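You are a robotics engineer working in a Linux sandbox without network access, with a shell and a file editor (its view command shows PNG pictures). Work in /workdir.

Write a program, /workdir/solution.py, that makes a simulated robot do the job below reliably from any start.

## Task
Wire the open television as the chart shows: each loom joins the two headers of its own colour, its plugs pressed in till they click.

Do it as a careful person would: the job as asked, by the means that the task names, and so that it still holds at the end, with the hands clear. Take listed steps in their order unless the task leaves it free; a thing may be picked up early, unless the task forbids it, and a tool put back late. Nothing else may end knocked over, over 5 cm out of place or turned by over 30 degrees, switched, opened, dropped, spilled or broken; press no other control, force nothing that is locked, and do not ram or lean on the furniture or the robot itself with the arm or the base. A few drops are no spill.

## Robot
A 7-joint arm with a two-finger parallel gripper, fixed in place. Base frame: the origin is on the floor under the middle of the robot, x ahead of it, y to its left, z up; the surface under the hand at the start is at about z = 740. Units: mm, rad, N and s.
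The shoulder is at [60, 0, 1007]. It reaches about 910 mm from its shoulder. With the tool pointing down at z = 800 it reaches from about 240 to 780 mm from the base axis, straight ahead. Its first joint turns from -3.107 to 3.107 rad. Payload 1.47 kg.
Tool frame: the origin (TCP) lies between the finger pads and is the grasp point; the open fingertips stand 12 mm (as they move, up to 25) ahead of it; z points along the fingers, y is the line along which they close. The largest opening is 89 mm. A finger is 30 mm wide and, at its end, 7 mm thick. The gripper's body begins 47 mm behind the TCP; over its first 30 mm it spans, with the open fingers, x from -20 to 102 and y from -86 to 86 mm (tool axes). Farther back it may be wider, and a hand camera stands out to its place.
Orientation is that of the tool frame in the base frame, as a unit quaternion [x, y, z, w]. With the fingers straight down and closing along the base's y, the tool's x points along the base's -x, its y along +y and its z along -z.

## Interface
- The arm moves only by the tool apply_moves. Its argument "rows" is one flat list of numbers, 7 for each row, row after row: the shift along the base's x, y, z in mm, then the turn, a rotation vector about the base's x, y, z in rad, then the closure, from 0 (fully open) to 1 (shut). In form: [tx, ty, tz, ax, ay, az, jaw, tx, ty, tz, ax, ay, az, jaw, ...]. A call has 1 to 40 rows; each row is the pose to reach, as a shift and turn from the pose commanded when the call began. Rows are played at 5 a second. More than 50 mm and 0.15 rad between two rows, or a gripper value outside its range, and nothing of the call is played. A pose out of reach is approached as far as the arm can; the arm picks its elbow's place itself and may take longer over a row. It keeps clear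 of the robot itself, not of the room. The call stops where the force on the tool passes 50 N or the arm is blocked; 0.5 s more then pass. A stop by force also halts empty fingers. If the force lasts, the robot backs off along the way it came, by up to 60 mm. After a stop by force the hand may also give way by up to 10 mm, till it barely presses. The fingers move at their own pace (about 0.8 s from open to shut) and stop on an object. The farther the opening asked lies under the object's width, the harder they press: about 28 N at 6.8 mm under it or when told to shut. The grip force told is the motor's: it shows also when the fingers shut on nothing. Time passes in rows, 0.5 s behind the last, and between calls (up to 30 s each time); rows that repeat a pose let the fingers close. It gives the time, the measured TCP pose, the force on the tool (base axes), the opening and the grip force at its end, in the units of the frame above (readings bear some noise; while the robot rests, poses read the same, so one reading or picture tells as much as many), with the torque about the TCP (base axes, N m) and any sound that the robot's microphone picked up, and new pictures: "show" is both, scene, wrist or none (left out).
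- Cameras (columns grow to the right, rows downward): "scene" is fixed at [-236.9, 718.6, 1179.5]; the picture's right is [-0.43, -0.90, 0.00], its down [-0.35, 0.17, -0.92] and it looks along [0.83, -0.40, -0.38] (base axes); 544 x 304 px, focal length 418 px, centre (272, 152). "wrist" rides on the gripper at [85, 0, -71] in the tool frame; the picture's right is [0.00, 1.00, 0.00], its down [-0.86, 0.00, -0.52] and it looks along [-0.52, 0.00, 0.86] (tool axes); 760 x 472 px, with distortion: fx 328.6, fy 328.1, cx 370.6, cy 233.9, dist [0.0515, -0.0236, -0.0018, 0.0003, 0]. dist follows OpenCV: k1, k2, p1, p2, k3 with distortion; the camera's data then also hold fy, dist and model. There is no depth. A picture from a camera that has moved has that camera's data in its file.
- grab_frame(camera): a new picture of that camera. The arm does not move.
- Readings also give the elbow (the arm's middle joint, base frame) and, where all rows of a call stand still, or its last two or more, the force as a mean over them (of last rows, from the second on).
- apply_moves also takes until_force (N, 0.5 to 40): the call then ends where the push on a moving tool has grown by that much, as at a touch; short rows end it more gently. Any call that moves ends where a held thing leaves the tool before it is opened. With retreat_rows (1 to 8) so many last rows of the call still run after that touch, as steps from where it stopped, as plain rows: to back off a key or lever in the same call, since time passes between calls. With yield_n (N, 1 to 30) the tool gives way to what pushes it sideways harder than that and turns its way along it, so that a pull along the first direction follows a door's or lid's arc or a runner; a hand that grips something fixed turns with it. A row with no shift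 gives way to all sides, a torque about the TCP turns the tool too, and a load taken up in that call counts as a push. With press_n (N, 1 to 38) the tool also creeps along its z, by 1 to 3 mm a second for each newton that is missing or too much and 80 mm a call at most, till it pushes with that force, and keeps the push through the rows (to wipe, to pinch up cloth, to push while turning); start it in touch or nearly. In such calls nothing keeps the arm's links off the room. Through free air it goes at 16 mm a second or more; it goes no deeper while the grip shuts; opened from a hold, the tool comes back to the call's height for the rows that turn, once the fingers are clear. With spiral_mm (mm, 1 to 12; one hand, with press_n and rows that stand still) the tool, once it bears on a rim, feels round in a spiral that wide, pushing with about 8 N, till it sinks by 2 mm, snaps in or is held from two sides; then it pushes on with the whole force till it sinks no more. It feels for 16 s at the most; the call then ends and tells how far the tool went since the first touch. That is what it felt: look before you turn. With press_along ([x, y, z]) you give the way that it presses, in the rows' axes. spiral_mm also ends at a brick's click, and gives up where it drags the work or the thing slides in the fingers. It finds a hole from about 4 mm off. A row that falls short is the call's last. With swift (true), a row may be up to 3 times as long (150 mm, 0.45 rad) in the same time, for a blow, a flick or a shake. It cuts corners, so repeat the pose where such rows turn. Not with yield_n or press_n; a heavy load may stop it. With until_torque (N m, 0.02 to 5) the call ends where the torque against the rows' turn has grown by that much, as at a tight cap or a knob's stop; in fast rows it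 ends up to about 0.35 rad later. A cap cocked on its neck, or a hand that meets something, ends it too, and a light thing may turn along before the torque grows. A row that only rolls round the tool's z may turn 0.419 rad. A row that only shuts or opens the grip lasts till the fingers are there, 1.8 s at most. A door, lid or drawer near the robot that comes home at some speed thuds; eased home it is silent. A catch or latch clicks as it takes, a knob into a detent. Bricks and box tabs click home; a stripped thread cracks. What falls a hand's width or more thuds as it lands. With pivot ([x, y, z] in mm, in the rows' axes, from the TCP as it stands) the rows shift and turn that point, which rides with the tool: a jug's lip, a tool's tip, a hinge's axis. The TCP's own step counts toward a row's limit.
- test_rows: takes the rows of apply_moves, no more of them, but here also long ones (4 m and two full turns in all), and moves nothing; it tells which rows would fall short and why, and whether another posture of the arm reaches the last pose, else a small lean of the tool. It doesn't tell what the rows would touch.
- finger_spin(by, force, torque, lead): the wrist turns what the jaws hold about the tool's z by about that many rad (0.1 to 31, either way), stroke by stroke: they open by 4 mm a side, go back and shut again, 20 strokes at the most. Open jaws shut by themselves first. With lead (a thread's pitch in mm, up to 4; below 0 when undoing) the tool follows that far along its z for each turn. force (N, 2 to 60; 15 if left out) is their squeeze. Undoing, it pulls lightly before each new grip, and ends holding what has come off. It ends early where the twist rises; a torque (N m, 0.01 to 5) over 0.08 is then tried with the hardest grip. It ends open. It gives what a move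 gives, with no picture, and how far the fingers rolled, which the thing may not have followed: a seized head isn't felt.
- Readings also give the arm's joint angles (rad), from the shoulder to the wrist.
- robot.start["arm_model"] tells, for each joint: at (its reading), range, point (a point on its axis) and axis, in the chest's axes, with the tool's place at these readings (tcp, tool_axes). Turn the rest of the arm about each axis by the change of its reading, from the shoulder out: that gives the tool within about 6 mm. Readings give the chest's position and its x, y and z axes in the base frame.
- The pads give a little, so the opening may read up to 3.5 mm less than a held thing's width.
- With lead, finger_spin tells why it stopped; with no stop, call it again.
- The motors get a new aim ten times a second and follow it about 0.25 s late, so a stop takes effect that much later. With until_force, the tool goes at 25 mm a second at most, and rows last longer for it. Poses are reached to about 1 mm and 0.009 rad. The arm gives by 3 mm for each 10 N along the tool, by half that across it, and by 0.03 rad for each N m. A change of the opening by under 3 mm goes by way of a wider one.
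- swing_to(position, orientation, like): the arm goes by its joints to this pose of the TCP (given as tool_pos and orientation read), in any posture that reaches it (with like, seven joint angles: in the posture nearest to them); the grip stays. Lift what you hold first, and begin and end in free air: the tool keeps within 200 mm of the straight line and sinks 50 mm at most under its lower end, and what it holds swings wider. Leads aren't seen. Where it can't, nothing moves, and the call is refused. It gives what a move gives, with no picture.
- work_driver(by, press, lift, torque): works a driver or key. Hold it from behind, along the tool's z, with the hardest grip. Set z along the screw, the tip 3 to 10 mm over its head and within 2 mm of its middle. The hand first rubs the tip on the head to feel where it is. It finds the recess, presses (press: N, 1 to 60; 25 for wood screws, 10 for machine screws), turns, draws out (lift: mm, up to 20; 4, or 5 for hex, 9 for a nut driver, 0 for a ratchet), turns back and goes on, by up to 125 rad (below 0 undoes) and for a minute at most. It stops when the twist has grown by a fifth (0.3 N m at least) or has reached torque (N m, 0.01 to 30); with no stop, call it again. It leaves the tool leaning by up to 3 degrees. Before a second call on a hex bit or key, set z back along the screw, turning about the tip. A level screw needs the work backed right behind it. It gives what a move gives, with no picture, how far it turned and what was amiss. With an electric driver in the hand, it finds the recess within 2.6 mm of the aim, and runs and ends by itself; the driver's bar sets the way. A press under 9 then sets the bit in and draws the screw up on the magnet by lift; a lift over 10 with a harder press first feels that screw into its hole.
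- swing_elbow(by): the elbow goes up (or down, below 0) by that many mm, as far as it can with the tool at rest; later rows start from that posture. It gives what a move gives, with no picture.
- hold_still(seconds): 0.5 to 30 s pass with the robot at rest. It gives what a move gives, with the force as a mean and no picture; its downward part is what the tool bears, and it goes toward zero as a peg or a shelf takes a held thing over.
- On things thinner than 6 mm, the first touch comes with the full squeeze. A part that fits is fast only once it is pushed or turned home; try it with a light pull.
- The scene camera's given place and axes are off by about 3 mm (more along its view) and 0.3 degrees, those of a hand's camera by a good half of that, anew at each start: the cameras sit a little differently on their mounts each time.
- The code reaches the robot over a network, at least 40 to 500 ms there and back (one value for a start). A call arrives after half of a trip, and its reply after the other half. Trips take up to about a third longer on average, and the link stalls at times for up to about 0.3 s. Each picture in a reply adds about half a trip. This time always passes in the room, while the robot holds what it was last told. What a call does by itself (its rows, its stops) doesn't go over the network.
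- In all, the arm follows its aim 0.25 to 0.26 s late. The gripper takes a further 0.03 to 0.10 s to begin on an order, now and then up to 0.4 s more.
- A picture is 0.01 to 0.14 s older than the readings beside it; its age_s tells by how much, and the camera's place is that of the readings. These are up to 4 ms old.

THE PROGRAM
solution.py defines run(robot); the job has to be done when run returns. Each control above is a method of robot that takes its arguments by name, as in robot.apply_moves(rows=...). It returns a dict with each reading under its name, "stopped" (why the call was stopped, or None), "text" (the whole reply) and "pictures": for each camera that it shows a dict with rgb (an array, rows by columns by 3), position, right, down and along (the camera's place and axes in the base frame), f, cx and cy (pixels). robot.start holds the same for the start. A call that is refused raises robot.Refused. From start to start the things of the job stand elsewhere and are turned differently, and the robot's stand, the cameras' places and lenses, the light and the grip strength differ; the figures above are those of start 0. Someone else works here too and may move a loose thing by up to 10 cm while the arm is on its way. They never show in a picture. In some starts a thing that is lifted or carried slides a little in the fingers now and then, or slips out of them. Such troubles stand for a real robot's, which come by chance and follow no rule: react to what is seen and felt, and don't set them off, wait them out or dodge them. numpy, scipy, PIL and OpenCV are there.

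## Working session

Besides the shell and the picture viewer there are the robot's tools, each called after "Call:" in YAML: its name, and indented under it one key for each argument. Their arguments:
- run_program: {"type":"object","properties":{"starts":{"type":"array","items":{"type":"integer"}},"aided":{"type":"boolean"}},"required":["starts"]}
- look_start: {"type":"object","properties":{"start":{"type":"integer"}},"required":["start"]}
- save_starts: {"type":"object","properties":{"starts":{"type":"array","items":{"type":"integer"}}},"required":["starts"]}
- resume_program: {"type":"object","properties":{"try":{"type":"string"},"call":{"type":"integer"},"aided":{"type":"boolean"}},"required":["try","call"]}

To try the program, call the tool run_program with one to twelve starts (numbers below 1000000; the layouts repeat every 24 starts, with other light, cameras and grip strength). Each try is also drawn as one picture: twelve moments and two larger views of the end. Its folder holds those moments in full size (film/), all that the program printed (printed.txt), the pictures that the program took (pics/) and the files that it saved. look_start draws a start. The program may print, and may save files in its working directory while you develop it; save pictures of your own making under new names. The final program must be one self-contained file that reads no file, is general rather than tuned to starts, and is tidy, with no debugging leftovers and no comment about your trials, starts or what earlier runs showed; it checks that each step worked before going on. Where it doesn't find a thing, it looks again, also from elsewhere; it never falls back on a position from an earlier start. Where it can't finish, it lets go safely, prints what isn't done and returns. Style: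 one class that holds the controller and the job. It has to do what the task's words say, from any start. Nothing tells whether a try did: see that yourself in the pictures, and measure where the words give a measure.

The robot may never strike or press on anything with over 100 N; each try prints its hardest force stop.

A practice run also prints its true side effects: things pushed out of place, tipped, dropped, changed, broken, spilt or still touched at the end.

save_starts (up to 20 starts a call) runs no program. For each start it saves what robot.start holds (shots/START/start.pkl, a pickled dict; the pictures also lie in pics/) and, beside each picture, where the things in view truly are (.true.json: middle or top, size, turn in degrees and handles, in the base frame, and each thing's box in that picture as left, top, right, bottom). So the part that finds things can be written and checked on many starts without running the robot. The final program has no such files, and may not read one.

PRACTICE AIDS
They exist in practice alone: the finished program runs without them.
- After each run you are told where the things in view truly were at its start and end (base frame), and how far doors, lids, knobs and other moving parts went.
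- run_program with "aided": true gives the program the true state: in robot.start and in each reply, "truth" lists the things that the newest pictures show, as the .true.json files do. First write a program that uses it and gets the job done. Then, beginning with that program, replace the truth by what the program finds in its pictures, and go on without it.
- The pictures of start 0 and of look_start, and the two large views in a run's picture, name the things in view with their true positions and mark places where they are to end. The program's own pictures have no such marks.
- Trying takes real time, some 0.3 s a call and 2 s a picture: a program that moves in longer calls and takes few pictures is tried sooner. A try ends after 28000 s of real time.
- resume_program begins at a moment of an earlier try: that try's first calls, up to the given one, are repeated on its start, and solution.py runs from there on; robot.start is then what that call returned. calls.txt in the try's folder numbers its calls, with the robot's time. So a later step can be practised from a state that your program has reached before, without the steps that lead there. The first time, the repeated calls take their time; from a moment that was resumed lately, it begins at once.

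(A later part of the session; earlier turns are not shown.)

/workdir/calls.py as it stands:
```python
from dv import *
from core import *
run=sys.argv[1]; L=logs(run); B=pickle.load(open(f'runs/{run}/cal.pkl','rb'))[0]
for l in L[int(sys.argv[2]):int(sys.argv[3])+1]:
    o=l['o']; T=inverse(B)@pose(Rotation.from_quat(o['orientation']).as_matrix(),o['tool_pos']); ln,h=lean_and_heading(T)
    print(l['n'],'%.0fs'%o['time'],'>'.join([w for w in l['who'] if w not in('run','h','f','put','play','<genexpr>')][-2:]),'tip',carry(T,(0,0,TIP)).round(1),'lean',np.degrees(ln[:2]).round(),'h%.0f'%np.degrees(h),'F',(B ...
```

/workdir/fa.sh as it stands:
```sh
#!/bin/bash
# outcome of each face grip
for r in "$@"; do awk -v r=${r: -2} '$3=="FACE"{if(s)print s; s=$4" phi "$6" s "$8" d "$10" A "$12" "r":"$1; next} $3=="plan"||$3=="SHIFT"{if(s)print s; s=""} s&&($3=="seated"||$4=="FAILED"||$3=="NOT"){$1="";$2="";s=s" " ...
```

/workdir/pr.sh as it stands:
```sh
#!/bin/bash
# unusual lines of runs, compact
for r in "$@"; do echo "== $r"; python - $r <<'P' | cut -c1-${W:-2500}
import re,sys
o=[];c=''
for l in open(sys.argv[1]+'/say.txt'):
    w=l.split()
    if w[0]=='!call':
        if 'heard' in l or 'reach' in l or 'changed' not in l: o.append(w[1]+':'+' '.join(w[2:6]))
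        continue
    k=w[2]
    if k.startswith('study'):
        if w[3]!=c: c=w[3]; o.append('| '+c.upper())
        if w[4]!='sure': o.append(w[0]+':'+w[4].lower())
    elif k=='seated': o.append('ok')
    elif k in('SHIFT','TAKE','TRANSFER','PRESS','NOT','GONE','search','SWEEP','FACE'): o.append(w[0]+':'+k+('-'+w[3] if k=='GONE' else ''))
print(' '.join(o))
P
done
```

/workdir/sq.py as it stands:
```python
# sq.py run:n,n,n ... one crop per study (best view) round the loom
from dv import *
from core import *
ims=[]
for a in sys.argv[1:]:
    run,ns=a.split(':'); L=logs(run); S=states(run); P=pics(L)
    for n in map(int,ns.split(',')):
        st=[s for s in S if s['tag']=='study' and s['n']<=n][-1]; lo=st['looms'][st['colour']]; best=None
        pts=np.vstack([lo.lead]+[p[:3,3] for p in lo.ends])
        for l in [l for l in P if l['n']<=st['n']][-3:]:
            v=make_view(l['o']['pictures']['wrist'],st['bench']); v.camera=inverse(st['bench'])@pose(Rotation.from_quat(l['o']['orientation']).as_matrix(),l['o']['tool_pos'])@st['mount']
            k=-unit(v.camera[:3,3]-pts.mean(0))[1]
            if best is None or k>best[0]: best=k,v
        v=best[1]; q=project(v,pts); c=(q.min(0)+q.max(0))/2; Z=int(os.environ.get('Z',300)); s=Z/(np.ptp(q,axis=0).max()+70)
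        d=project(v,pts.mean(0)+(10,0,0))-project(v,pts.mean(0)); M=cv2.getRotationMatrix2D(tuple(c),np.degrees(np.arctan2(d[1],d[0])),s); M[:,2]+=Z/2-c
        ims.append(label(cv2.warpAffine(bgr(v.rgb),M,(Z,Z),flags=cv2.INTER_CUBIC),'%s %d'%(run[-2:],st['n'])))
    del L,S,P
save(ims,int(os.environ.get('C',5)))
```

Call:
run_program:
  starts: [106,130,104,128,113,137,98,114,101,112,115,103]

```text
start 106: the program ran to its end; ended at 1186 s after 356 calls; force stops 0; side effects: none; picture: runs/021_start106/film.png
truly, at the start (base frame, mm): white loom middle [271.0, 493.0, 760.0]; white loom plug middle [201.0, 422.0, 757.0], turned -43.0 degrees; white loom plug middle [324.0, 552.0, 757.0], turned -107.0 degrees; red loom middle [708.0, 136.0, 754.0]; red loom plug middle [734.0, 135.0, 757.0], turned -44.0 degrees; blue loom middle [289.0, 619.0, 765.0]; blue loom plug middle [309.0, 569.0, 757.0], turned -72.0 degrees; blue loom plug middle [253.0, 672.0, 756.0], turned 134.0 degrees; green loom middle [658.0, -25.0, 752.0]; green loom plug middle [554.0, 0.0, 750.0], turned -116.0 degrees; green loom plug middle [681.0, 19.0, 757.0], turned -156.0 degrees; yellow loom middle [317.0, 615.0, 756.0]; yellow loom plug middle [250.0, 631.0, 761.0], turned 8.0 degrees; yellow loom plug middle [414.0, 588.0, 757.0], turned 58.0 degrees; orange loom middle [801.0, 14.0, 752.0]; orange loom plug middle [858.0, 60.0, 757.0], turned -43.0 degrees
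truly, at the end (base frame, mm): white loom middle [495.0, 288.0, 783.0]; white loom plug middle [548.0, 263.0, 777.0], turned 134.0 degrees; white loom plug middle [477.0, 322.0, 777.0], turned 136.0 degrees; red loom middle [522.0, 401.0, 775.0]; red loom plug middle [497.0, 464.0, 777.0], turned -51.0 degrees; red loom plug middle [517.0, 361.0, 777.0], turned 136.0 degrees; blue loom middle [601.0, 335.0, 784.0]; blue loom plug middle [593.0, 289.0, 777.0], turned -48.0 degrees; blue loom plug middle [586.0, 373.0, 777.0], turned 132.0 degrees; green loom middle [450.0, 212.0, 790.0]; green loom plug middle [409.0, 291.0, 777.0], turned 139.0 degrees; green loom plug middle [541.0, 214.0, 777.0], turned 130.0 degrees; yellow loom middle [557.0, 154.0, 781.0]; yellow loom plug middle [516.0, 178.0, 777.0], turned -48.0 degrees; yellow loom plug middle [615.0, 195.0, 777.0], turned 135.0 degrees; orange loom middle [563.0, 223.0, 776.0]
SEATED 12 at 1185.4
real 1775 s, in calls 1158 s, cpu 235

start 130: the program ran to its end; ended at 1169 s after 351 calls; force stops 0; side effects: none; picture: runs/021_start130/film.png
truly, at the start (base frame, mm): white loom middle [271.0, 493.0, 760.0]; white loom plug middle [201.0, 422.0, 757.0], turned -43.0 degrees; white loom plug middle [324.0, 552.0, 757.0], turned -107.0 degrees; red loom middle [708.0, 136.0, 754.0]; red loom plug middle [703.0, 68.0, 757.0], turned 58.0 degrees; red loom plug middle [734.0, 135.0, 757.0], turned -44.0 degrees; blue loom middle [289.0, 619.0, 765.0]; blue loom plug middle [309.0, 569.0, 757.0], turned -72.0 degrees; blue loom plug middle [253.0, 672.0, 756.0], turned 134.0 degrees; green loom middle [658.0, -25.0, 752.0]; yellow loom middle [317.0, 615.0, 756.0]; yellow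 loom plug middle [250.0, 631.0, 761.0], turned 8.0 degrees; yellow loom plug middle [414.0, 588.0, 757.0], turned 58.0 degrees; orange loom middle [801.0, 14.0, 752.0]; orange loom plug middle [777.0, -56.0, 757.0], turned 155.0 degrees; orange loom plug middle [858.0, 60.0, 757.0], turned -43.0 degrees
truly, at the end (base frame, mm): white loom middle [501.0, 287.0, 776.0]; white loom plug middle [484.0, 326.0, 777.0], turned 136.0 degrees; red loom middle [528.0, 406.0, 776.0]; blue loom middle [600.0, 337.0, 784.0]; blue loom plug middle [600.0, 295.0, 777.0], turned -47.0 degrees; blue loom plug middle [593.0, 378.0, 777.0], turned 133.0 degrees; green loom middle [465.0, 222.0, 774.0]; green loom plug middle [417.0, 294.0, 777.0], turned 139.0 degrees; green loom plug middle [549.0, 219.0, 777.0], turned 131.0 degrees; yellow loom middle [567.0, 159.0, 782.0]; yellow loom plug middle [526.0, 183.0, 777.0], turned -48.0 degrees; orange loom middle [574.0, 228.0, 775.0]; orange loom plug middle [657.0, 241.0, 777.0], turned -48.0 degrees; orange loom plug middle [472.0, 239.0, 777.0], turned 135.0 degrees; open television middle [537.0, 305.0, 763.0], turned -45.0 degrees; job board middle [536.0, 304.0, 747.0], turned -45.0 degrees
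SEATED 12 at 1169.0
real 1768 s, in calls 1140 s, cpu 234

start 104: the program ran to its end; ended at 1242 s after 362 calls; force stops 0; side effects: none; picture: runs/021_start104/film.png
truly, at the start (base frame, mm): white loom middle [388.0, 446.0, 754.0]; white loom plug middle [358.0, 435.0, 757.0], turned 145.0 degrees; white loom plug middle [382.0, 494.0, 757.0], turned -65.0 degrees; red loom middle [711.0, 37.0, 754.0]; red loom plug middle [728.0, -20.0, 757.0], turned 122.0 degrees; red loom plug middle [770.0, 99.0, 757.0], turned 95.0 degrees; blue loom middle [305.0, 466.0, 755.0]; blue loom plug middle [339.0, 440.0, 757.0], turned 113.0 degrees; green loom middle [817.0, 16.0, 753.0]; green loom plug middle [760.0, -87.0, 757.0], turned -14.0 degrees; green loom plug middle [807.0, 112.0, 757.0], turned -130.0 degrees; orange loom middle [838.0, -29.0, 753.0]; orange loom plug middle [782.0, -46.0, 757.0], turned -159.0 degrees; orange loom plug middle [863.0, 69.0, 757.0], turned -159.0 degrees; open television middle [562.0, 265.0, 763.0], turned -45.0 degrees; job board middle [562.0, 265.0, 747.0], turned -45.0 degrees
truly, at the end (base frame, mm): white loom middle [552.0, 238.0, 777.0]; white loom plug middle [511.0, 287.0, 777.0], turned 136.0 degrees; white loom plug middle [583.0, 229.0, 777.0], turned -47.0 degrees; red loom middle [577.0, 399.0, 770.0]; red loom plug middle [529.0, 430.0, 777.0], turned -40.0 degrees; red loom plug middle [550.0, 326.0, 777.0], turned -49.0 degrees; blue loom middle [661.0, 322.0, 774.0]; blue loom plug middle [620.0, 339.0, 777.0], turned -45.0 degrees; blue loom plug middle [627.0, 255.0, 777.0], turned -45.0 degrees; green loom middle [480.0, 174.0, 772.0]; green loom plug middle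 [443.0, 256.0, 777.0], turned 139.0 degrees; green loom plug middle [576.0, 179.0, 777.0], turned 135.0 degrees; yellow loom middle [580.0, 114.0, 777.0]; yellow loom plug middle [552.0, 144.0, 777.0], turned 137.0 degrees; yellow loom plug middle [650.0, 161.0, 777.0], turned 135.0 degrees; orange loom middle [563.0, 178.0, 780.0]
SEATED 12 at 1242.0
real 1765 s, in calls 1177 s, cpu 221

start 128: the program ran to its end; ended at 1019 s after 301 calls; force stops 0; side effects: none; picture: runs/021_start128/film.png
truly, at the start (base frame, mm): white loom middle [388.0, 446.0, 754.0]; white loom plug middle [358.0, 435.0, 757.0], turned 145.0 degrees; white loom plug middle [382.0, 494.0, 757.0], turned -65.0 degrees; red loom middle [711.0, 37.0, 754.0]; red loom plug middle [728.0, -20.0, 757.0], turned 122.0 degrees; red loom plug middle [770.0, 99.0, 757.0], turned 95.0 degrees; blue loom middle [305.0, 466.0, 755.0]; blue loom plug middle [339.0, 440.0, 757.0], turned 113.0 degrees; blue loom plug middle [363.0, 499.0, 757.0], turned 94.0 degrees; green loom middle [817.0, 16.0, 753.0]; green loom plug middle [760.0, -87.0, 757.0], turned -14.0 degrees; green loom plug middle [807.0, 112.0, 757.0], turned -130.0 degrees; yellow loom middle [331.0, 643.0, 755.0]; yellow loom plug middle [393.0, 643.0, 757.0], turned 114.0 degrees; orange loom middle [838.0, -29.0, 753.0]; orange loom plug middle [782.0, -46.0, 757.0], turned -159.0 degrees
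truly, at the end (base frame, mm): white loom middle [552.0, 238.0, 778.0]; white loom plug middle [511.0, 287.0, 777.0], turned 135.0 degrees; white loom plug middle [583.0, 229.0, 777.0], turned -47.0 degrees; red loom middle [577.0, 399.0, 770.0]; red loom plug middle [529.0, 429.0, 777.0], turned -41.0 degrees; red loom plug middle [550.0, 326.0, 777.0], turned -48.0 degrees; blue loom middle [661.0, 322.0, 774.0]; blue loom plug middle [620.0, 339.0, 777.0], turned -46.0 degrees; blue loom plug middle [627.0, 255.0, 777.0], turned -45.0 degrees; green loom middle [479.0, 175.0, 775.0]; green loom plug middle [443.0, 256.0, 777.0], turned 137.0 degrees; green loom plug middle [576.0, 179.0, 777.0], turned 134.0 degrees; yellow loom middle [582.0, 113.0, 776.0]; yellow loom plug middle [552.0, 144.0, 777.0], turned 136.0 degrees; yellow loom plug middle [650.0, 161.0, 777.0], turned 135.0 degrees; orange loom middle [562.0, 178.0, 780.0]
SEATED 12 at 1019.1
real 1544 s, in calls 1033 s, cpu 190

start 113: the program ran to its end; ended at 1028 s after 321 calls; force stops 0; side effects: none; picture: runs/021_start113/film.png
truly, at the start (base frame, mm): white loom middle [523.0, 217.0, 755.0]; white loom plug middle [461.0, 204.0, 757.0], turned -126.0 degrees; white loom plug middle [520.0, 229.0, 757.0], turned -9.0 degrees; red loom middle [376.0, -443.0, 758.0]; red loom plug middle [292.0, -381.0, 750.0], turned -150.0 degrees; blue loom middle [480.0, 271.0, 755.0]; blue loom plug middle [450.0, 221.0, 757.0], turned 37.0 degrees; blue loom plug middle [509.0, 247.0, 757.0], turned -50.0 degrees; green loom middle [496.0, -258.0, 762.0]; green loom plug middle [467.0, -335.0, 757.0], turned -21.0 degrees; green loom plug middle [501.0, -289.0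, 757.0], turned -57.0 degrees; yellow loom middle [682.0, 232.0, 746.0]; yellow loom plug middle [692.0, 199.0, 751.0], turned 149.0 degrees; yellow loom plug middle [692.0, 255.0, 751.0], turned -96.0 degrees; orange loom middle [483.0, -431.0, 765.0]; orange loom plug middle [421.0, -434.0, 757.0], turned -24.0 degrees
truly, at the end (base frame, mm): white loom middle [479.0, -35.0, 782.0]; white loom plug middle [474.0, -100.0, 777.0], turned -88.0 degrees; white loom plug middle [464.0, -8.0, 777.0], turned 89.0 degrees; red loom middle [552.0, 24.0, 780.0]; red loom plug middle [578.0, 80.0, 777.0], turned 94.0 degrees; red loom plug middle [520.0, -8.0, 777.0], turned -91.0 degrees; blue loom middle [594.0, -88.0, 772.0]; blue loom plug middle [578.0, -48.0, 777.0], turned -88.0 degrees; blue loom plug middle [524.0, -112.0, 777.0], turned -92.0 degrees; green loom middle [361.0, -63.0, 774.0]; green loom plug middle [434.0, -130.0, 777.0], turned 86.0 degrees; green loom plug middle [394.0, 18.0, 777.0], turned 92.0 degrees; yellow loom middle [430.0, -181.0, 776.0]; yellow loom plug middle [474.0, -195.0, 777.0], turned -88.0 degrees; yellow loom plug middle [392.0, -138.0, 777.0], turned 91.0 degrees; orange loom middle [496.0, -119.0, 782.0]
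SEATED 12 at 1028.3
real 1519 s, in calls 1050 s, cpu 179

start 137: the program ran to its end; ended at 1083 s after 325 calls; force stops 0; side effects: none; picture: runs/021_start137/film.png
truly, at the start (base frame, mm): white loom middle [523.0, 217.0, 755.0]; white loom plug middle [461.0, 204.0, 757.0], turned -126.0 degrees; white loom plug middle [520.0, 229.0, 757.0], turned -9.0 degrees; red loom middle [376.0, -443.0, 758.0]; red loom plug middle [292.0, -381.0, 750.0], turned -150.0 degrees; blue loom middle [480.0, 271.0, 755.0]; blue loom plug middle [450.0, 221.0, 757.0], turned 37.0 degrees; blue loom plug middle [509.0, 247.0, 757.0], turned -50.0 degrees; green loom middle [496.0, -258.0, 762.0]; green loom plug middle [467.0, -335.0, 757.0], turned -21.0 degrees; green loom plug middle [501.0, -289.0, 757.0], turned -57.0 degrees; yellow loom middle [682.0, 232.0, 746.0]; yellow loom plug middle [692.0, 199.0, 751.0], turned 149.0 degrees; yellow loom plug middle [692.0, 255.0, 751.0], turned -96.0 degrees; orange loom middle [483.0, -431.0, 765.0]; orange loom plug middle [421.0, -434.0, 757.0], turned -24.0 degrees
truly, at the end (base frame, mm): white loom middle [478.0, -35.0, 783.0]; white loom plug middle [475.0, -100.0, 777.0], turned -88.0 degrees; white loom plug middle [464.0, -8.0, 777.0], turned 90.0 degrees; red loom middle [593.0, 40.0, 779.0]; red loom plug middle [578.0, 81.0, 777.0], turned -91.0 degrees; red loom plug middle [520.0, -8.0, 777.0], turned -90.0 degrees; blue loom middle [594.0, -89.0, 772.0]; blue loom plug middle [579.0, -48.0, 777.0], turned -88.0 degrees; blue loom plug middle [525.0, -112.0, 777.0], turned -92.0 degrees; green loom middle [362.0, -62.0, 775.0]; green loom plug middle [435.0, -130.0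, 777.0], turned 88.0 degrees; green loom plug middle [394.0, 18.0, 777.0], turned 92.0 degrees; yellow loom middle [429.0, -182.0, 776.0]; yellow loom plug middle [475.0, -195.0, 777.0], turned -87.0 degrees; yellow loom plug middle [393.0, -138.0, 777.0], turned 92.0 degrees; orange loom middle [496.0, -119.0, 782.0]
SEATED 12 at 1083.3
real 1615 s, in calls 1072 s, cpu 182

start 98: the program ran to its end; ended at 1716 s after 550 calls; force stops 0; side effects: none; picture: runs/021_start98/film.png
truly, at the start (base frame, mm): white loom middle [320.0, 468.0, 760.0]; white loom plug middle [318.0, 390.0, 757.0], turned 92.0 degrees; red loom middle [667.0, 65.0, 765.0]; red loom plug middle [667.0, 33.0, 757.0], turned 66.0 degrees; red loom plug middle [699.0, 100.0, 757.0], turned 129.0 degrees; blue loom plug middle [267.0, 441.0, 757.0], turned 52.0 degrees; green loom middle [802.0, 36.0, 753.0]; green loom plug middle [811.0, 51.0, 757.0], turned 134.0 degrees; green loom plug middle [845.0, -4.0, 757.0], turned 135.0 degrees; yellow loom middle [251.0, 527.0, 754.0]; orange loom middle [798.0, -16.0, 753.0]; orange loom plug middle [742.0, -91.0, 757.0], turned -125.0 degrees; orange loom plug middle [793.0, 70.0, 757.0], turned 64.0 degrees; open television middle [509.0, 258.0, 763.0], turned -45.0 degrees
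truly, at the end (base frame, mm): white loom middle [477.0, 265.0, 782.0]; white loom plug middle [458.0, 281.0, 777.0], turned 133.0 degrees; white loom plug middle [530.0, 222.0, 777.0], turned 134.0 degrees; red loom middle [508.0, 388.0, 784.0]; red loom plug middle [478.0, 423.0, 777.0], turned -50.0 degrees; red loom plug middle [498.0, 320.0, 777.0], turned -41.0 degrees; blue loom middle [576.0, 293.0, 776.0]; blue loom plug middle [574.0, 249.0, 777.0], turned 133.0 degrees; blue loom plug middle [568.0, 332.0, 777.0], turned -47.0 degrees; green loom middle [433.0, 210.0, 780.0]; green loom plug middle [390.0, 250.0, 777.0], turned 136.0 degrees; green loom plug middle [522.0, 173.0, 777.0], turned 133.0 degrees; yellow loom middle [548.0, 118.0, 779.0]; yellow loom plug middle [597.0, 155.0, 777.0], turned 130.0 degrees; yellow loom plug middle [499.0, 137.0, 777.0], turned -49.0 degrees; orange loom middle [531.0, 174.0, 776.0]
SEATED 12 at 1715.8
real 2391 s, in calls 1654 s, cpu 369

start 114: the program ran to its end; ended at 1358 s after 388 calls; force stops 0; side effects: none; picture: runs/021_start114/film.png
truly, at the start (base frame, mm): white loom middle [120.0, 443.0, 756.0]; white loom plug middle [139.0, 376.0, 757.0], turned 16.0 degrees; white loom plug middle [59.0, 456.0, 757.0], turned -84.0 degrees; red loom middle [536.0, 171.0, 756.0]; red loom plug middle [551.0, 87.0, 757.0], turned 106.0 degrees; red loom plug middle [559.0, 250.0, 757.0], turned 65.0 degrees; blue loom middle [165.0, 581.0, 756.0]; blue loom plug middle [162.0, 546.0, 757.0], turned -153.0 degrees; blue loom plug middle [156.0, 649.0, 757.0], turned -81.0 degrees; green loom middle [502.0, 95.0, 756.0]; green loom plug middle [575.0, 60.0, 757.0], turned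 32.0 degrees; green loom plug middle [467.0, 72.0, 757.0], turned 134.0 degrees; yellow loom middle [70.0, 581.0, 755.0]; orange loom middle [760.0, 102.0, 750.0]; orange loom plug middle [750.0, 124.0, 758.0], turned -53.0 degrees; orange loom plug middle [693.0, 101.0, 759.0], turned -174.0 degrees
truly, at the end (base frame, mm): white loom middle [347.0, 374.0, 776.0]; white loom plug middle [322.0, 394.0, 777.0], turned 136.0 degrees; white loom plug middle [396.0, 338.0, 777.0], turned -42.0 degrees; red loom middle [326.0, 497.0, 782.0]; red loom plug middle [361.0, 435.0, 777.0], turned 136.0 degrees; red loom plug middle [338.0, 537.0, 777.0], turned -41.0 degrees; blue loom middle [425.0, 408.0, 775.0]; blue loom plug middle [430.0, 449.0, 777.0], turned -42.0 degrees; blue loom plug middle [439.0, 366.0, 777.0], turned 138.0 degrees; green loom middle [338.0, 320.0, 771.0]; green loom plug middle [390.0, 288.0, 777.0], turned -42.0 degrees; green loom plug middle [255.0, 362.0, 777.0], turned -45.0 degrees; yellow loom middle [426.0, 249.0, 777.0]; yellow loom plug middle [367.0, 252.0, 777.0], turned 139.0 degrees; orange loom middle [423.0, 352.0, 785.0]; orange loom plug middle [312.0, 308.0, 777.0], turned -44.0 degrees
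SEATED 12 at 1357.5
real 2013 s, in calls 1430 s, cpu 233

start 101: the program ran to its end; ended at 1144 s after 340 calls; force stops 0; side effects: none; picture: runs/021_start101/film.png
truly, at the start (base frame, mm): white loom middle [428.0, 253.0, 760.0]; white loom plug middle [411.0, 304.0, 757.0], turned 131.0 degrees; white loom plug middle [459.0, 276.0, 757.0], turned -140.0 degrees; red loom middle [430.0, -224.0, 753.0]; red loom plug middle [351.0, -279.0, 757.0], turned -90.0 degrees; red loom plug middle [473.0, -170.0, 757.0], turned 34.0 degrees; blue loom middle [430.0, 372.0, 754.0]; blue loom plug middle [401.0, 321.0, 757.0], turned 54.0 degrees; blue loom plug middle [428.0, 426.0, 757.0], turned -113.0 degrees; green loom middle [289.0, -186.0, 755.0]; green loom plug middle [321.0, -238.0, 757.0], turned -7.0 degrees; green loom plug middle [276.0, -251.0, 757.0], turned 18.0 degrees; yellow loom middle [556.0, 311.0, 756.0]; yellow loom plug middle [451.0, 317.0, 757.0], turned -91.0 degrees; yellow loom plug middle [636.0, 288.0, 750.0], turned -38.0 degrees; orange loom middle [561.0, -454.0, 752.0]
truly, at the end (base frame, mm): white loom middle [402.0, 70.0, 783.0]; white loom plug middle [403.0, 8.0, 777.0], turned -86.0 degrees; white loom plug middle [389.0, 99.0, 777.0], turned 93.0 degrees; red loom middle [504.0, 140.0, 784.0]; red loom plug middle [445.0, 101.0, 777.0], turned -92.0 degrees; red loom plug middle [500.0, 192.0, 777.0], turned 94.0 degrees; blue loom middle [473.0, 34.0, 778.0]; blue loom plug middle [505.0, 63.0, 777.0], turned -90.0 degrees; blue loom plug middle [453.0, -3.0, 777.0], turned 91.0 degrees; green loom middle [290.0, 43.0, 773.0]; green loom plug middle [319.0, 123.0, 777.0], turned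 93.0 degrees; green loom plug middle [364.0, -24.0, 777.0], turned 91.0 degrees; yellow loom middle [375.0, -83.0, 779.0]; yellow loom plug middle [322.0, -33.0, 777.0], turned -89.0 degrees; yellow loom plug middle [406.0, -87.0, 777.0], turned 91.0 degrees; orange loom middle [397.0, 0.0, 785.0]
SEATED 12 at 1144.3
real 1666 s, in calls 1096 s, cpu 228

start 112: the program ran to its end; ended at 1462 s after 392 calls; force stops 0; side effects: none; picture: runs/021_start112/film.png
truly, at the start (base frame, mm): white loom middle [279.0, 580.0, 753.0]; white loom plug middle [252.0, 542.0, 758.0], turned 31.0 degrees; white loom plug middle [277.0, 600.0, 757.0], turned 7.0 degrees; red loom middle [484.0, 118.0, 753.0]; red loom plug middle [422.0, 170.0, 750.0], turned -57.0 degrees; red loom plug middle [543.0, 72.0, 757.0], turned 140.0 degrees; blue loom middle [244.0, 611.0, 754.0]; blue loom plug middle [233.0, 546.0, 757.0], turned 19.0 degrees; blue loom plug middle [256.0, 605.0, 757.0], turned -81.0 degrees; green loom middle [687.0, 106.0, 755.0]; green loom plug middle [654.0, 19.0, 757.0], turned 167.0 degrees; green loom plug middle [702.0, 218.0, 757.0], turned -100.0 degrees; yellow loom middle [173.0, 603.0, 755.0]; yellow loom plug middle [177.0, 542.0, 757.0], turned 154.0 degrees; yellow loom plug middle [212.0, 660.0, 757.0], turned 22.0 degrees; orange loom middle [746.0, 168.0, 755.0]
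truly, at the end (base frame, mm): white loom middle [416.0, 359.0, 772.0]; white loom plug middle [404.0, 393.0, 777.0], turned -45.0 degrees; white loom plug middle [477.0, 335.0, 777.0], turned 137.0 degrees; red loom middle [435.0, 485.0, 773.0]; red loom plug middle [423.0, 536.0, 777.0], turned -49.0 degrees; red loom plug middle [444.0, 433.0, 777.0], turned 131.0 degrees; blue loom middle [518.0, 432.0, 776.0]; blue loom plug middle [521.0, 362.0, 777.0], turned -43.0 degrees; blue loom plug middle [513.0, 446.0, 777.0], turned -45.0 degrees; green loom middle [373.0, 318.0, 772.0]; green loom plug middle [336.0, 362.0, 777.0], turned -44.0 degrees; green loom plug middle [470.0, 286.0, 777.0], turned 135.0 degrees; yellow loom middle [507.0, 240.0, 776.0]; yellow loom plug middle [544.0, 268.0, 777.0], turned -45.0 degrees; yellow loom plug middle [445.0, 251.0, 777.0], turned 134.0 degrees; orange loom middle [476.0, 338.0, 772.0]
SEATED 12 at 1461.8
real 2120 s, in calls 1480 s, cpu 271

start 115: the program ran to its end; ended at 2405 s after 709 calls; force stops 0; side effects: loom orange a on the floor; loom orange b on the floor; picture: runs/021_start115/film.png
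truly, at the start (base frame, mm): white loom middle [334.0, 460.0, 754.0]; white loom plug middle [287.0, 434.0, 757.0], turned -12.0 degrees; white loom plug middle [342.0, 449.0, 757.0], turned 24.0 degrees; red loom middle [804.0, 43.0, 754.0]; red loom plug middle [775.0, 49.0, 757.0], turned 103.0 degrees; red loom plug middle [830.0, 6.0, 757.0], turned -104.0 degrees; blue loom middle [267.0, 486.0, 755.0]; blue loom plug middle [258.0, 390.0, 757.0], turned -23.0 degrees; blue loom plug middle [262.0, 543.0, 757.0], turned 28.0 degrees; green loom middle [617.0, -157.0, 744.0]; green loom plug middle [557.0, -83.0, 750.0], turned 99.0 degrees; green loom plug middle [710.0, -194.0, 750.0], turned 175.0 degrees; yellow loom middle [190.0, 543.0, 755.0]; orange loom middle [823.0, 118.0, 756.0]; orange loom plug middle [827.0, 98.0, 757.0], turned 57.0 degrees; orange loom plug middle [851.0, 220.0, 750.0], turned 139.0 degrees
truly, at the end (base frame, mm): white loom middle [454.0, 258.0, 774.0]; white loom plug middle [434.0, 283.0, 777.0], turned 136.0 degrees; white loom plug middle [506.0, 226.0, 777.0], turned 133.0 degrees; red loom middle [469.0, 394.0, 790.0]; red loom plug middle [452.0, 426.0, 777.0], turned 134.0 degrees; red loom plug middle [474.0, 323.0, 777.0], turned -48.0 degrees; blue loom middle [553.0, 289.0, 780.0]; blue loom plug middle [543.0, 336.0, 777.0], turned -47.0 degrees; blue loom plug middle [550.0, 252.0, 777.0], turned -47.0 degrees; green loom middle [423.0, 234.0, 770.0]; green loom plug middle [500.0, 176.0, 777.0], turned -46.0 degrees; green loom plug middle [366.0, 252.0, 777.0], turned 135.0 degrees; yellow loom middle [503.0, 110.0, 779.0]; yellow loom plug middle [574.0, 159.0, 777.0], turned 139.0 degrees; yellow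 loom plug middle [476.0, 141.0, 777.0], turned 139.0 degrees; orange loom middle [343.0, 57.0, 14.0]
Not done: 2 of the orange loom's plugs not seated.
SEATED 10 at 2404.2
real 2908 s, in calls 2172 s, cpu 394

start 103: the program ran to its end; ended at 1206 s after 313 calls; force stops 0; side effects: none; picture: runs/021_start103/film.png
truly, at the start (base frame, mm): white loom middle [272.0, 205.0, 755.0]; white loom plug middle [329.0, 137.0, 750.0], turned -35.0 degrees; red loom middle [739.0, 17.0, 753.0]; red loom plug middle [738.0, -38.0, 757.0], turned 140.0 degrees; red loom plug middle [740.0, 73.0, 757.0], turned -43.0 degrees; blue loom middle [432.0, 581.0, 754.0]; blue loom plug middle [497.0, 556.0, 750.0], turned -106.0 degrees; green loom middle [763.0, -9.0, 754.0]; green loom plug middle [756.0, -82.0, 757.0], turned 39.0 degrees; green loom plug middle [795.0, -57.0, 757.0], turned 18.0 degrees; yellow loom middle [224.0, 455.0, 754.0]; yellow loom plug middle [286.0, 450.0, 757.0], turned -19.0 degrees; orange loom middle [808.0, -123.0, 752.0]; orange loom plug middle [758.0, -244.0, 750.0], turned 27.0 degrees; orange loom plug middle [863.0, -1.0, 757.0], turned -167.0 degrees; open television middle [572.0, 218.0, 763.0], turned -46.0 degrees
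truly, at the end (base frame, mm): white loom middle [556.0, 244.0, 785.0]; white loom plug middle [591.0, 180.0, 777.0], turned -47.0 degrees; white loom plug middle [521.0, 241.0, 777.0], turned -47.0 degrees; red loom middle [556.0, 331.0, 772.0]; red loom plug middle [561.0, 279.0, 777.0], turned 137.0 degrees; red loom plug middle [543.0, 383.0, 777.0], turned -42.0 degrees; blue loom middle [619.0, 251.0, 772.0]; blue loom plug middle [630.0, 290.0, 777.0], turned -47.0 degrees; blue loom plug middle [636.0, 207.0, 777.0], turned -46.0 degrees; green loom middle [479.0, 138.0, 769.0]; green loom plug middle [583.0, 131.0, 777.0], turned 131.0 degrees; green loom plug middle [452.0, 211.0, 777.0], turned 137.0 degrees; yellow loom middle [581.0, 70.0, 776.0]; yellow loom plug middle [657.0, 112.0, 777.0], turned 135.0 degrees; yellow loom plug middle [558.0, 97.0, 777.0], turned 129.0 degrees; orange loom middle [566.0, 150.0, 777.0]
SEATED 12 at 1205.2
real 1750 s, in calls 1176 s, cpu 206
```

```bash
cd /workdir; rm -rf src_v5; cp -r src src_v5; ./pr.sh runs/021_*; sed -i 's/\$3=="seated"||/$3=="seated"||$3=="in"||/' fa.sh; ./fa.sh runs/021_*
```

```text
== runs/021_start101
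31:search | WHITE ok ok | RED ok 97:TAKE ok | BLUE ok ok | ORANGE ok 180:SHIFT 194:FACE 200:TAKE ok | YELLOW ok ok | GREEN ok ok
== runs/021_start103
16:search | YELLOW ok ok | GREEN ok ok | RED ok ok | WHITE ok 153:FACE ok | ORANGE ok ok | BLUE ok ok
== runs/021_start104
29:search | BLUE ok ok | RED ok ok | YELLOW ok ok | WHITE ok 165:FACE ok | GREEN ok 211:TAKE 218:SHIFT 222:TAKE 230:FACE ok | ORANGE ok 270:FACE 282:PRESS 298:SWEEP ok
== runs/021_start106
29:search | RED ok ok | BLUE ok 99:PRESS 115:SWEEP ok | YELLOW ok ok | GREEN ok 184:SHIFT 199:FACE ok | ORANGE ok ok | WHITE 260:FACE ok ok
== runs/021_start112
26:search | RED ok ok | YELLOW ok ok | WHITE 117:PRESS | BLUE 137:SWEEP ok ok | WHITE ok ok | ORANGE ok 228:unsure 228:SHIFT ok | GREEN 263:SHIFT 279:FACE 292:PRESS 313:SWEEP ok ok
== runs/021_start113
14:search | GREEN ok ok | BLUE ok ok | WHITE ok ok | RED ok 162:PRESS 178:SWEEP ok | ORANGE ok ok | YELLOW 228:FACE ok ok
== runs/021_start114
30:search | BLUE ok ok | YELLOW ok ok | WHITE ok ok | RED ok ok | GREEN ok 208:TRANSFER 217:FACE 231:PRESS 241:SHIFT 255:SHIFT 277:SWEEP ok | ORANGE ok 309:FACE ok
== runs/021_start115
28:search | YELLOW ok ok | BLUE ok ok | WHITE ok ok | GREEN ok ok | RED ok 210:TAKE 222:TAKE 229:SHIFT 244:SHIFT ok | ORANGE 284:TRANSFER 285:TRANSFER 293:lost 306:search 309:SHIFT 315:TRANSFER 323:lost 351:search 397:search 400:FACE ok 421:SHIFT 435:SHIFT 449:SHIFT 459:heard pop, thud, thud 468:GONE-orange 471:lost 503:search 583:search 663:search
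== runs/021_start128
12:search | BLUE ok ok | RED ok ok | YELLOW ok ok | WHITE ok 149:FACE ok | GREEN ok 190:FACE ok | ORANGE ok ok
== runs/021_start130
24:search | RED ok ok | BLUE ok ok | YELLOW ok ok | GREEN ok 161:SHIFT 175:FACE ok | ORANGE ok ok | WHITE ok 255:SHIFT 269:FACE ok
== runs/021_start137
14:search | GREEN ok ok | BLUE ok ok | WHITE ok ok | RED ok 149:FACE ok | ORANGE ok ok | YELLOW 210:FACE ok 243:PRESS 252:FACE 259:SWEEP ok
== runs/021_start98
41:search | RED ok ok | YELLOW ok ok | BLUE ok ok | WHITE ok ok | GREEN ok 216:SHIFT 232:SHIFT 251:unsure 251:SHIFT 255:TAKE 262:FACE 268:TAKE 277:FACE 282:TAKE 291:SHIFT 297:TRANSFER 305:FACE 311:TAKE 318:FACE 324:TAKE 331:FACE 337:TAKE | ORANGE ok ok 431:search | GREEN 434:SHIFT 441:TRANSFER 449:FACE 454:TAKE 461:SHIFT 467:TAKE 474:FACE ok
yellow phi 0 s 18 d 6 A 24 37:252 in [ 0.3 0.5 -0.8] snap seated
orange phi 0 s 18 d 3 A 29 04:270 PRESS FAILED [-2.3 -0.7 47.7]
white phi 0 s -18 d 6 A 71 03:153 in [-0.1 0.6 0.2] snap seated
white phi 0 s -18 d 6 A 71 06:260 in [ 1.9 0. -1.1] snap seated
green phi 8 s 18 d 3 A 20 04:230 in [-3.1 -0.2 -0.1] snap seated
green phi 8 s 18 d 3 A 20 28:190 in [-1.5 0.3 -0.2] snap seated
green phi 15 s 18 d 3 A 22 14:217 PRESS FAILED [-0.1 -0.6 48.8]
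white phi 15 s 18 d 6 A 58 30:269 in [-0.7 0.1 -1.1] snap seated
green phi 23 s -18 d 3 A 24 98:277 TAKE FAILED 17.4
yellow phi 23 s -18 d 3 A 24 13:228 in [ 1.5 0.5 -0.4] snap seated
yellow phi 23 s -18 d 3 A 24 37:210 in [-0. 0.2 0.1] snap seated
white phi 23 s -18 d -0 A 50 04:165 in [ 1.8 -0.1 1.2] snap seated
orange phi 30 s -12 d -3 A 24 15:400 in [ 0.3 0.5 -1.3] snap seated
orange phi 30 s -6 d -3 A 24 14:309 in [0.2 0.8 0.9] snap seated
white phi 30 s -12 d -3 A 43 28:149 in [ 2.9 -0.8 0.3] seated
green phi 38 s -12 d -3 A 17 12:279 PRESS FAILED [-0.3 -0.2 45.2]
green phi 38 s -12 d -3 A 17 98:331 TAKE FAILED 0.3
orange phi 38 s -15 d -3 A 25 01:194 TAKE FAILED 0.1
green phi 45 s -9 d -3 A 20 98:262 TAKE FAILED 0.0
green phi 45 s -9 d -3 A 20 98:305 TAKE FAILED 2.9
green phi 45 s -9 d -3 A 20 98:318 TAKE FAILED 0.2
green phi 45 s -9 d -3 A 20 98:449 TAKE FAILED 17.7
green phi 45 s 9 d -3 A 20 06:199 in [-0.3 0. -1.9] snap seated
green phi 45 s 9 d -3 A 20 30:175 in [2.8 0.1 0.7] snap seated
green phi 53 s 9 d -3 A 20 98:474 in [-1.1 0.8 2.4] snap seated
red phi 53 s -3 d -3 A 22 37:149 in [ 0.5 -0.1 -1.8] snap seated
```

```bash
cd /workdir && awk '($1>=270 && $1<=470)||($1=="!call"&&$2>=270&&$2<=470)' runs/021_start115/say.txt | cut -c1-190; ./py calls.py 021_start115 281 288;  ./py calls.py 021_start115 314 317; ./py calls.py 021_start115 453 460; cat pv.py; Z=250 ./py sq.py 021_start115:278,309,400,421,435,449
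```

```text
 271 1017s seated
 274 1025s study red sure 1.64 
 277 1041s study orange sure 1.69 (81 171 12 y108 t17) (-58 94 31 y101 t16)
 277 1041s plan (-58 94 31 y101 t16) -> (130 40 37 y0 t0) cost 2.0 risk 0.5 pitch 0 shift 0 depth 3.0 open 7 lean 16 q7 -1.7>-0.4 land (238 -67 17 y34 t0) 0.9 pull 0.15
  !call 284 ['stopped in row 22: the force on the tool changed by as much ']
 284 1068s TRANSFER FAILED 18.0 stopped in row 22: the force on the tool changed by as much as was asked; the commanded pose now lies on the row's line, as far along as the tool got
 284 1068s REST (-380 50 18 y90 t0)
  !call 285 ['stopped in row 3: the force on the tool changed by as much a']
 285 1070s TRANSFER FAILED 18.0 stopped in row 3: the force on the tool changed by as much as was asked; the commanded pose now lies on the row's line, as far along as the tool got
 293 1098s study orange LOST
 306 1142s search orange UNSURE 1.30 (15 116 28 y132 t68)
 309 1155s study orange sure 1.57 (15 116 28 y136 t68) (-6 125 17 y53 t82)
 309 1155s SHIFT orange (-6 125 17 y53 t82) risk 5.0 at 31 lean 33
 314 1174s REST (260 50 20 y45 t28)
  !call 315 ['stopped in row 14: the force on the tool changed by as much ']
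 315 1181s TRANSFER FAILED 2.9 stopped in row 14: the force on the tool changed by as much as was asked; the commanded pose now lies on the row's line, as far along as the tool got
 323 1210s study orange LOST
 351 1318s search orange UNSURE 1.63 (20 110 33 y136 t74)
 397 1434s search orange UNSURE 1.63 (20 110 33 y136 t74)
 400 1445s study orange sure 1.58 (18 116 28 y134 t62) (-16 124 18 y15 t90)
 400 1445s plan (18 116 28 y134 t62) -> (0 -92 37 y0 t0) cost 17.7 risk 6.1 pitch -30 shift -10 depth -5.6 open 9 lean 29 q7 -1.4>0.8 land (35 -73 30 y-129 t0) 1.9 pull 0.15
 400 1445s FACE orange phi 30 shift -12 depth -3 area 24
 412 1495s in [ 0.3  0.5 -1.3] snap
 418 1510s seated
 421 1518s study orange sure 1.49 (-62 90 33 y-65 t138)
 421 1518s SHIFT orange (-62 90 33 y-65 t138) risk 9.3 at 65 lean 7
 426 1533s REST (-64 99 39 y-77 t131)
 435 1564s study orange sure 1.53 (-55 81 33 y-168 t101)
 435 1564s SHIFT orange (-55 81 33 y-168 t101) risk 5.3 at 28 lean 1
 440 1578s REST (166 -38 34 y151 t78)
 449 1614s study orange sure 1.62 (169 -40 33 y171 t126)
 449 1614s SHIFT orange (169 -40 33 y171 t126) risk 7.2 at 31 lean 8
 454 1629s REST (134 -165 17 y-159 t85)
  !call 459 heard pop, thud, thud
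 465 1670s signs orange (0 -92 37 y0 t0) [-0.29  0.62]
 468 1680s signs orange (0 -92 37 y0 t0) [-0.13  0.71]
 468 1680s GONE orange (0 -92 37 y0 t0)
281 1055s take>move tip [-62.2  98.7  50.3] lean [-10. -15.] h-169 F [-0.8  0.5 -0.3] op 25.3 q7 -1.5   
282 1057s take>move tip [-56.4  94.7  31. ] lean [-10. -16.] h-169 F [0.1 0.2 0. ] op 25.3 q7 -1.5   
283 1059s take>grip_to tip [-56.5  94.8  31.1] lean [-10. -16.] h-169 F [ 0.3 -0.   0.1] op 18.0 q7 -1.5   
284 1068s carry_through>move tip [ 15.8 162.8 205.8] lean [ -5. -17.] h-170 F [-0.8 -0.9 -2.2] op 18.0 q7 -1.7  stopped in row 22: the force o 
285 1070s carry_through>move tip [ 17.1 162.1 216. ] lean [ -4. -17.] h-170 F [-0.7 -0.7 -1.6] op 18.0 q7 -1.7  stopped in row 3: the force on 
286 1074s set_down>move tip [ 17.6 162.1 157.8] lean [ -4. -17.] h-170 F [ 0.4 -0.6  0. ] op 18.0 q7 -1.7   
287 1075s let_go>grip_to tip [ 17.6 162.1 157.5] lean [ -4. -17.] h-170 F [ 0.1 -0.7 -0.4] op 25.4 q7 -1.7   
288 1079s let_go>move tip [ 10.  163.6 233.5] lean [ -4. -17.] h-170 F [ 0.1 -0.  -0.3] op 25.0 q7 -1.8   
314 1174s take>grip_to tip [-18.8 137.7  41.6] lean [ 3. 33.] h-167 F [ 0.4  0.8 -0.2] op 2.9 q7 -2.2   
315 1181s carry_through>move tip [  6.6 146.2 169.6] lean [ 3. 33.] h-167 F [-1.4 -0.1 -2.1] op 2.9 q7 -2.1  stopped in row 14: the force o 
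316 1186s set_down>move tip [  7.3 145.9  62.7] lean [ 3. 33.] h-167 F [ 0.5 -0.1 -0.6] op 2.9 q7 -2.2   
317 1188s let_go>grip_to tip [  7.4 145.9  62.8] lean [ 3. 33.] h-167 F [-0.4 -0.2 -0.7] op 10.6 q7 -2.2   
453 1628s take>move tip [181.7 -66.5  31.6] lean [ 8. -2.] h-106 F [ 1.1 -0.8  0.2] op 15.5 q7 2.8   
454 1629s take>grip_to tip [181.6 -66.5  31.8] lean [ 8. -2.] h-106 F [-0.8  0.5  0.4] op 2.9 q7 2.8   
455 1638s carry_through>move tip [ 160.1 -178.5   76.3] lean [ 39. -23.] h-62 F [-0.6  0.9 -0.5] op 2.9 q7 -0.6   
456 1641s set_down>move tip [ 161.5 -177.6   22.5] lean [ 39. -24.] h-63 F [-2.   2.1 -0.1] op 2.9 q7 -0.8   
457 1642s let_go>grip_to tip [ 161.4 -177.5   22.6] lean [ 39. -23.] h-63 F [-1.   0.1  0.8] op 11.1 q7 -0.8   
458 1646s let_go>move tip [ 153.6 -194.2   93.3] lean [ 39. -23.] h-63 F [-1.6  2.   1. ] op 11.0 q7 -0.4   
459 1650s travel>raise_elbow tip [ 153.5 -194.4   93.3] lean [ 39. -24.] h-62 F [0.  0.3 0.6] op 10.9 q7 2.2 pop, thud, thud  
460 1655s look>travel tip [ 52.1  -1.6 197. ] lean [-0. -3.] h-2 F [-0.1  0.5 -0.5] op 88.6 q7 1.7   
# pv.py run n n n ... raw pictures at or before call n
from dv import *
from core import *
L=logs(sys.argv[1]); P=pics(L); ims=[]
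for n in sys.argv[2:]:
    l=[l for l in P if l['n']<=int(n)][-1]; ims.append(label(bgr(l['o']['pictures']['wrist']['rgb']),str(l['n'])))
save(ims,2)
```

View /workdir/v/a.png

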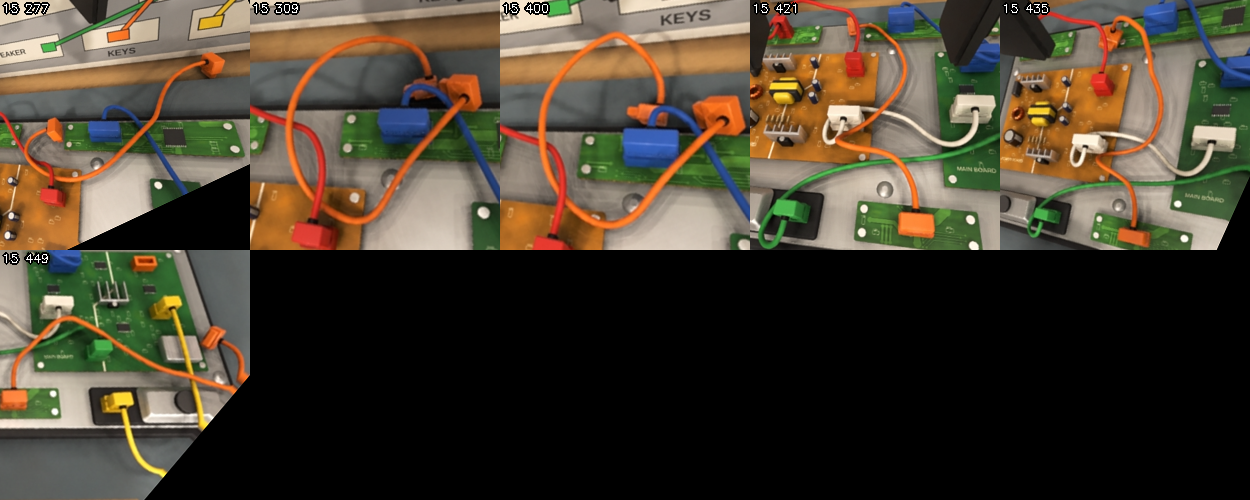

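```bash
cd /workdir && awk '($1>=178 && $1<=262)' runs/021_start115/say.txt | cut -c1-190; grep search runs/021_start115/say.txt | head -1 | cut -c1-900; awk '($1>=195 && $1<=340)' runs/021_start98/say.txt | cut -c1-170; Z=250 ./py sq.py 021_start115:190,205,229,244,259 021_start98:200,216,232,251,262,277,291,305,318,331
```

```text
 178  713s in [ 0.5 -0.4 -0.4] 
 180  719s seated
 183  728s study green sure 1.51 
 186  743s study red sure 1.82 (355 54 18 y148 t5) (425 63 17 y-58 t1)
 186  743s plan (355 54 18 y148 t5) -> (-140 92 37 y180 t0) cost 3.3 risk 0.2 pitch 7 shift -0 depth 3.0 open 7 lean 8 q7 -0.2>0.0 land (-71 101 30 y-48 t0) 1.0 pull 0.35
 199  801s in [-0.2 -0.6 -1.3] 
 201  807s seated
 205  817s study red sure 1.46 (-63 73 30 y-45 t36)
 205  817s plan (-63 73 30 y-45 t36) -> (-52 34 37 y0 t0) cost 4.6 risk 3.1 pitch 15 shift 0 depth 1.0 open 9 lean 19 q7 0.4>-0.2 
 210  830s TAKE FAILED 23.3
 217  851s study red sure 1.59 (-64 76 30 y-48 t25)
 217  851s plan (-64 76 30 y-48 t25) -> (-52 34 37 y0 t0) cost 4.3 risk 3.3 pitch 0 shift 3 depth 3.0 open 9 lean 21 q7 0.5>-0.1 
 222  865s TAKE FAILED 23.0
 229  886s study red sure 1.59 (-63 78 30 y-44 t36)
 229  886s SHIFT red (-63 78 30 y-44 t36) risk 6.5 at 69 lean 0
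 234  904s REST (-81 57 36 y-61 t36)
 244  938s study red sure 1.63 (-63 88 29 y-39 t59)
 244  938s SHIFT red (-63 88 29 y-39 t59) risk 5.4 at 47 lean 17
 249  954s REST (-93 40 46 y-73 t19)
 258  983s study red sure 1.74 (-80 64 32 y-73 t38)
 258  983s plan (-80 64 32 y-73 t38) -> (-52 34 37 y0 t0) cost 5.4 risk 3.7 pitch 22 shift 0 depth 1.0 open 9 lean 17 q7 0.9>-0.3 
  28  122s search yellow sure 1.33 (-349 -32 17 y115 t2) (-370 29 17 y85 t3) | blue sure 1.61 (-251 -70 17 y24 t3) (-357 42 17 y74 t2) | white sure 1.69 (-233 31 18 y67 t8) (-262 -17 17 y34 t3) | orange sure 1.42 (357 126 17 y104 t2) (288 224 13 y-47 t109) | green sure 1.40 (482 -165 9 y-141 t2) (293 -196 10 y147 t3) | red sure 1.70 (425 63 17 y-60 t2) (356 55 17 y148 t3)
 195  736s study green sure 1.47 (422 55 18 y180 t4) (359 69 18 y178 t6)
 195  736s plan (422 55 18 y180 t4) -> (70 -52 37 y180 t0) cost 10.3 risk 3.1 pitch -22 shift -0 depth 1.0 open 9 lean 21 q7 2.2>2.3 land (-2 -54 30 y-170 t0) 2.8 pull 0.
 208  786s in [ 0.4  0.4 -0.3] 
 211  793s seated
 216  809s study+ green sure 1.31 (-9 -55 31 y154 t166)
 216  809s SHIFT green (-9 -55 31 y154 t166) risk 13.6 at 63 lean 4
 221  823s REST (-13 -55 34 y-169 t143)
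 232  857s study+ green sure 1.17 (-6 -50 29 y123 t177)
 232  857s SHIFT green (-6 -50 29 y123 t177) risk 12.3 at 40 lean 1
 237  873s REST (-37 -69 31 y-167 t178)
 251  927s study+ green UNSURE 1.38 
 251  927s SHIFT green (71 -36 55 y-180 t0) risk 8.6 at 44 lean 2
 255  947s TAKE FAILED 16.4
 262  967s study green sure 0.91 (-0 -23 29 y87 t98)
 262  967s plan (-0 -23 29 y87 t98) -> (-78 -92 37 y180 t0) cost 31.0 risk 18.4 pitch -45 shift -7 depth -5.1 open 11 lean 53 q7 -2.1>-0.8 
 262  967s FACE green phi 45 shift -9 depth -3 area 20
 268  986s TAKE FAILED 0.0
 277 1010s study green sure 1.03 (1 -18 27 y73 t87)
 277 1010s plan (1 -18 27 y73 t87) -> (-78 -92 37 y0 t0) cost 20.3 risk 17.6 pitch -22 shift -17 depth 0.2 open 9 lean 56 q7 -2.1>0.9 
 277 1010s FACE green phi 23 shift -18 depth 3 area 24
 282 1028s TAKE FAILED 17.4
 291 1053s study green sure 1.07 (0 -21 27 y71 t89)
 291 1053s SHIFT green (0 -21 27 y71 t89) risk 13.2 at 58 lean 5
 296 1067s REST (-16 -59 32 y124 t47)
 297 1070s TRANSFER FAILED 2.3 stopped in row 5: the force on the tool changed by as much as was asked; the commanded pose now lies on the row's line, as far along as the
 305 1091s study green sure 1.28 (-8 -39 27 y121 t92)
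 305 1091s plan (-8 -39 27 y121 t92) -> (-78 -92 37 y180 t0) cost 24.6 risk 16.7 pitch -45 shift -7 depth -5.1 open 9 lean 39 q7 -1.8>-0.8 
 305 1091s FACE green phi 45 shift -9 depth -3 area 20
 311 1105s TAKE FAILED 2.9
 318 1124s study green sure 1.17 (-16 -40 27 y107 t90)
 318 1124s plan (-16 -40 27 y107 t90) -> (-78 -92 37 y180 t0) cost 23.8 risk 15.8 pitch -45 shift -7 depth -5.1 open 11 lean 45 q7 -2.1>-0.8 
 318 1124s FACE green phi 45 shift -9 depth -3 area 20
 324 1140s TAKE FAILED 0.2
 331 1160s study green sure 1.26 (-19 -42 28 y103 t90)
 331 1160s plan (-19 -42 28 y103 t90) -> (-78 -92 37 y180 t0) cost 22.7 risk 14.6 pitch -38 shift -10 depth -5.4 open 11 lean 53 q7 -2.3>-0.9 
 331 1160s FACE green phi 38 shift -12 depth -3 area 17
 337 1176s TAKE FAILED 0.3
```

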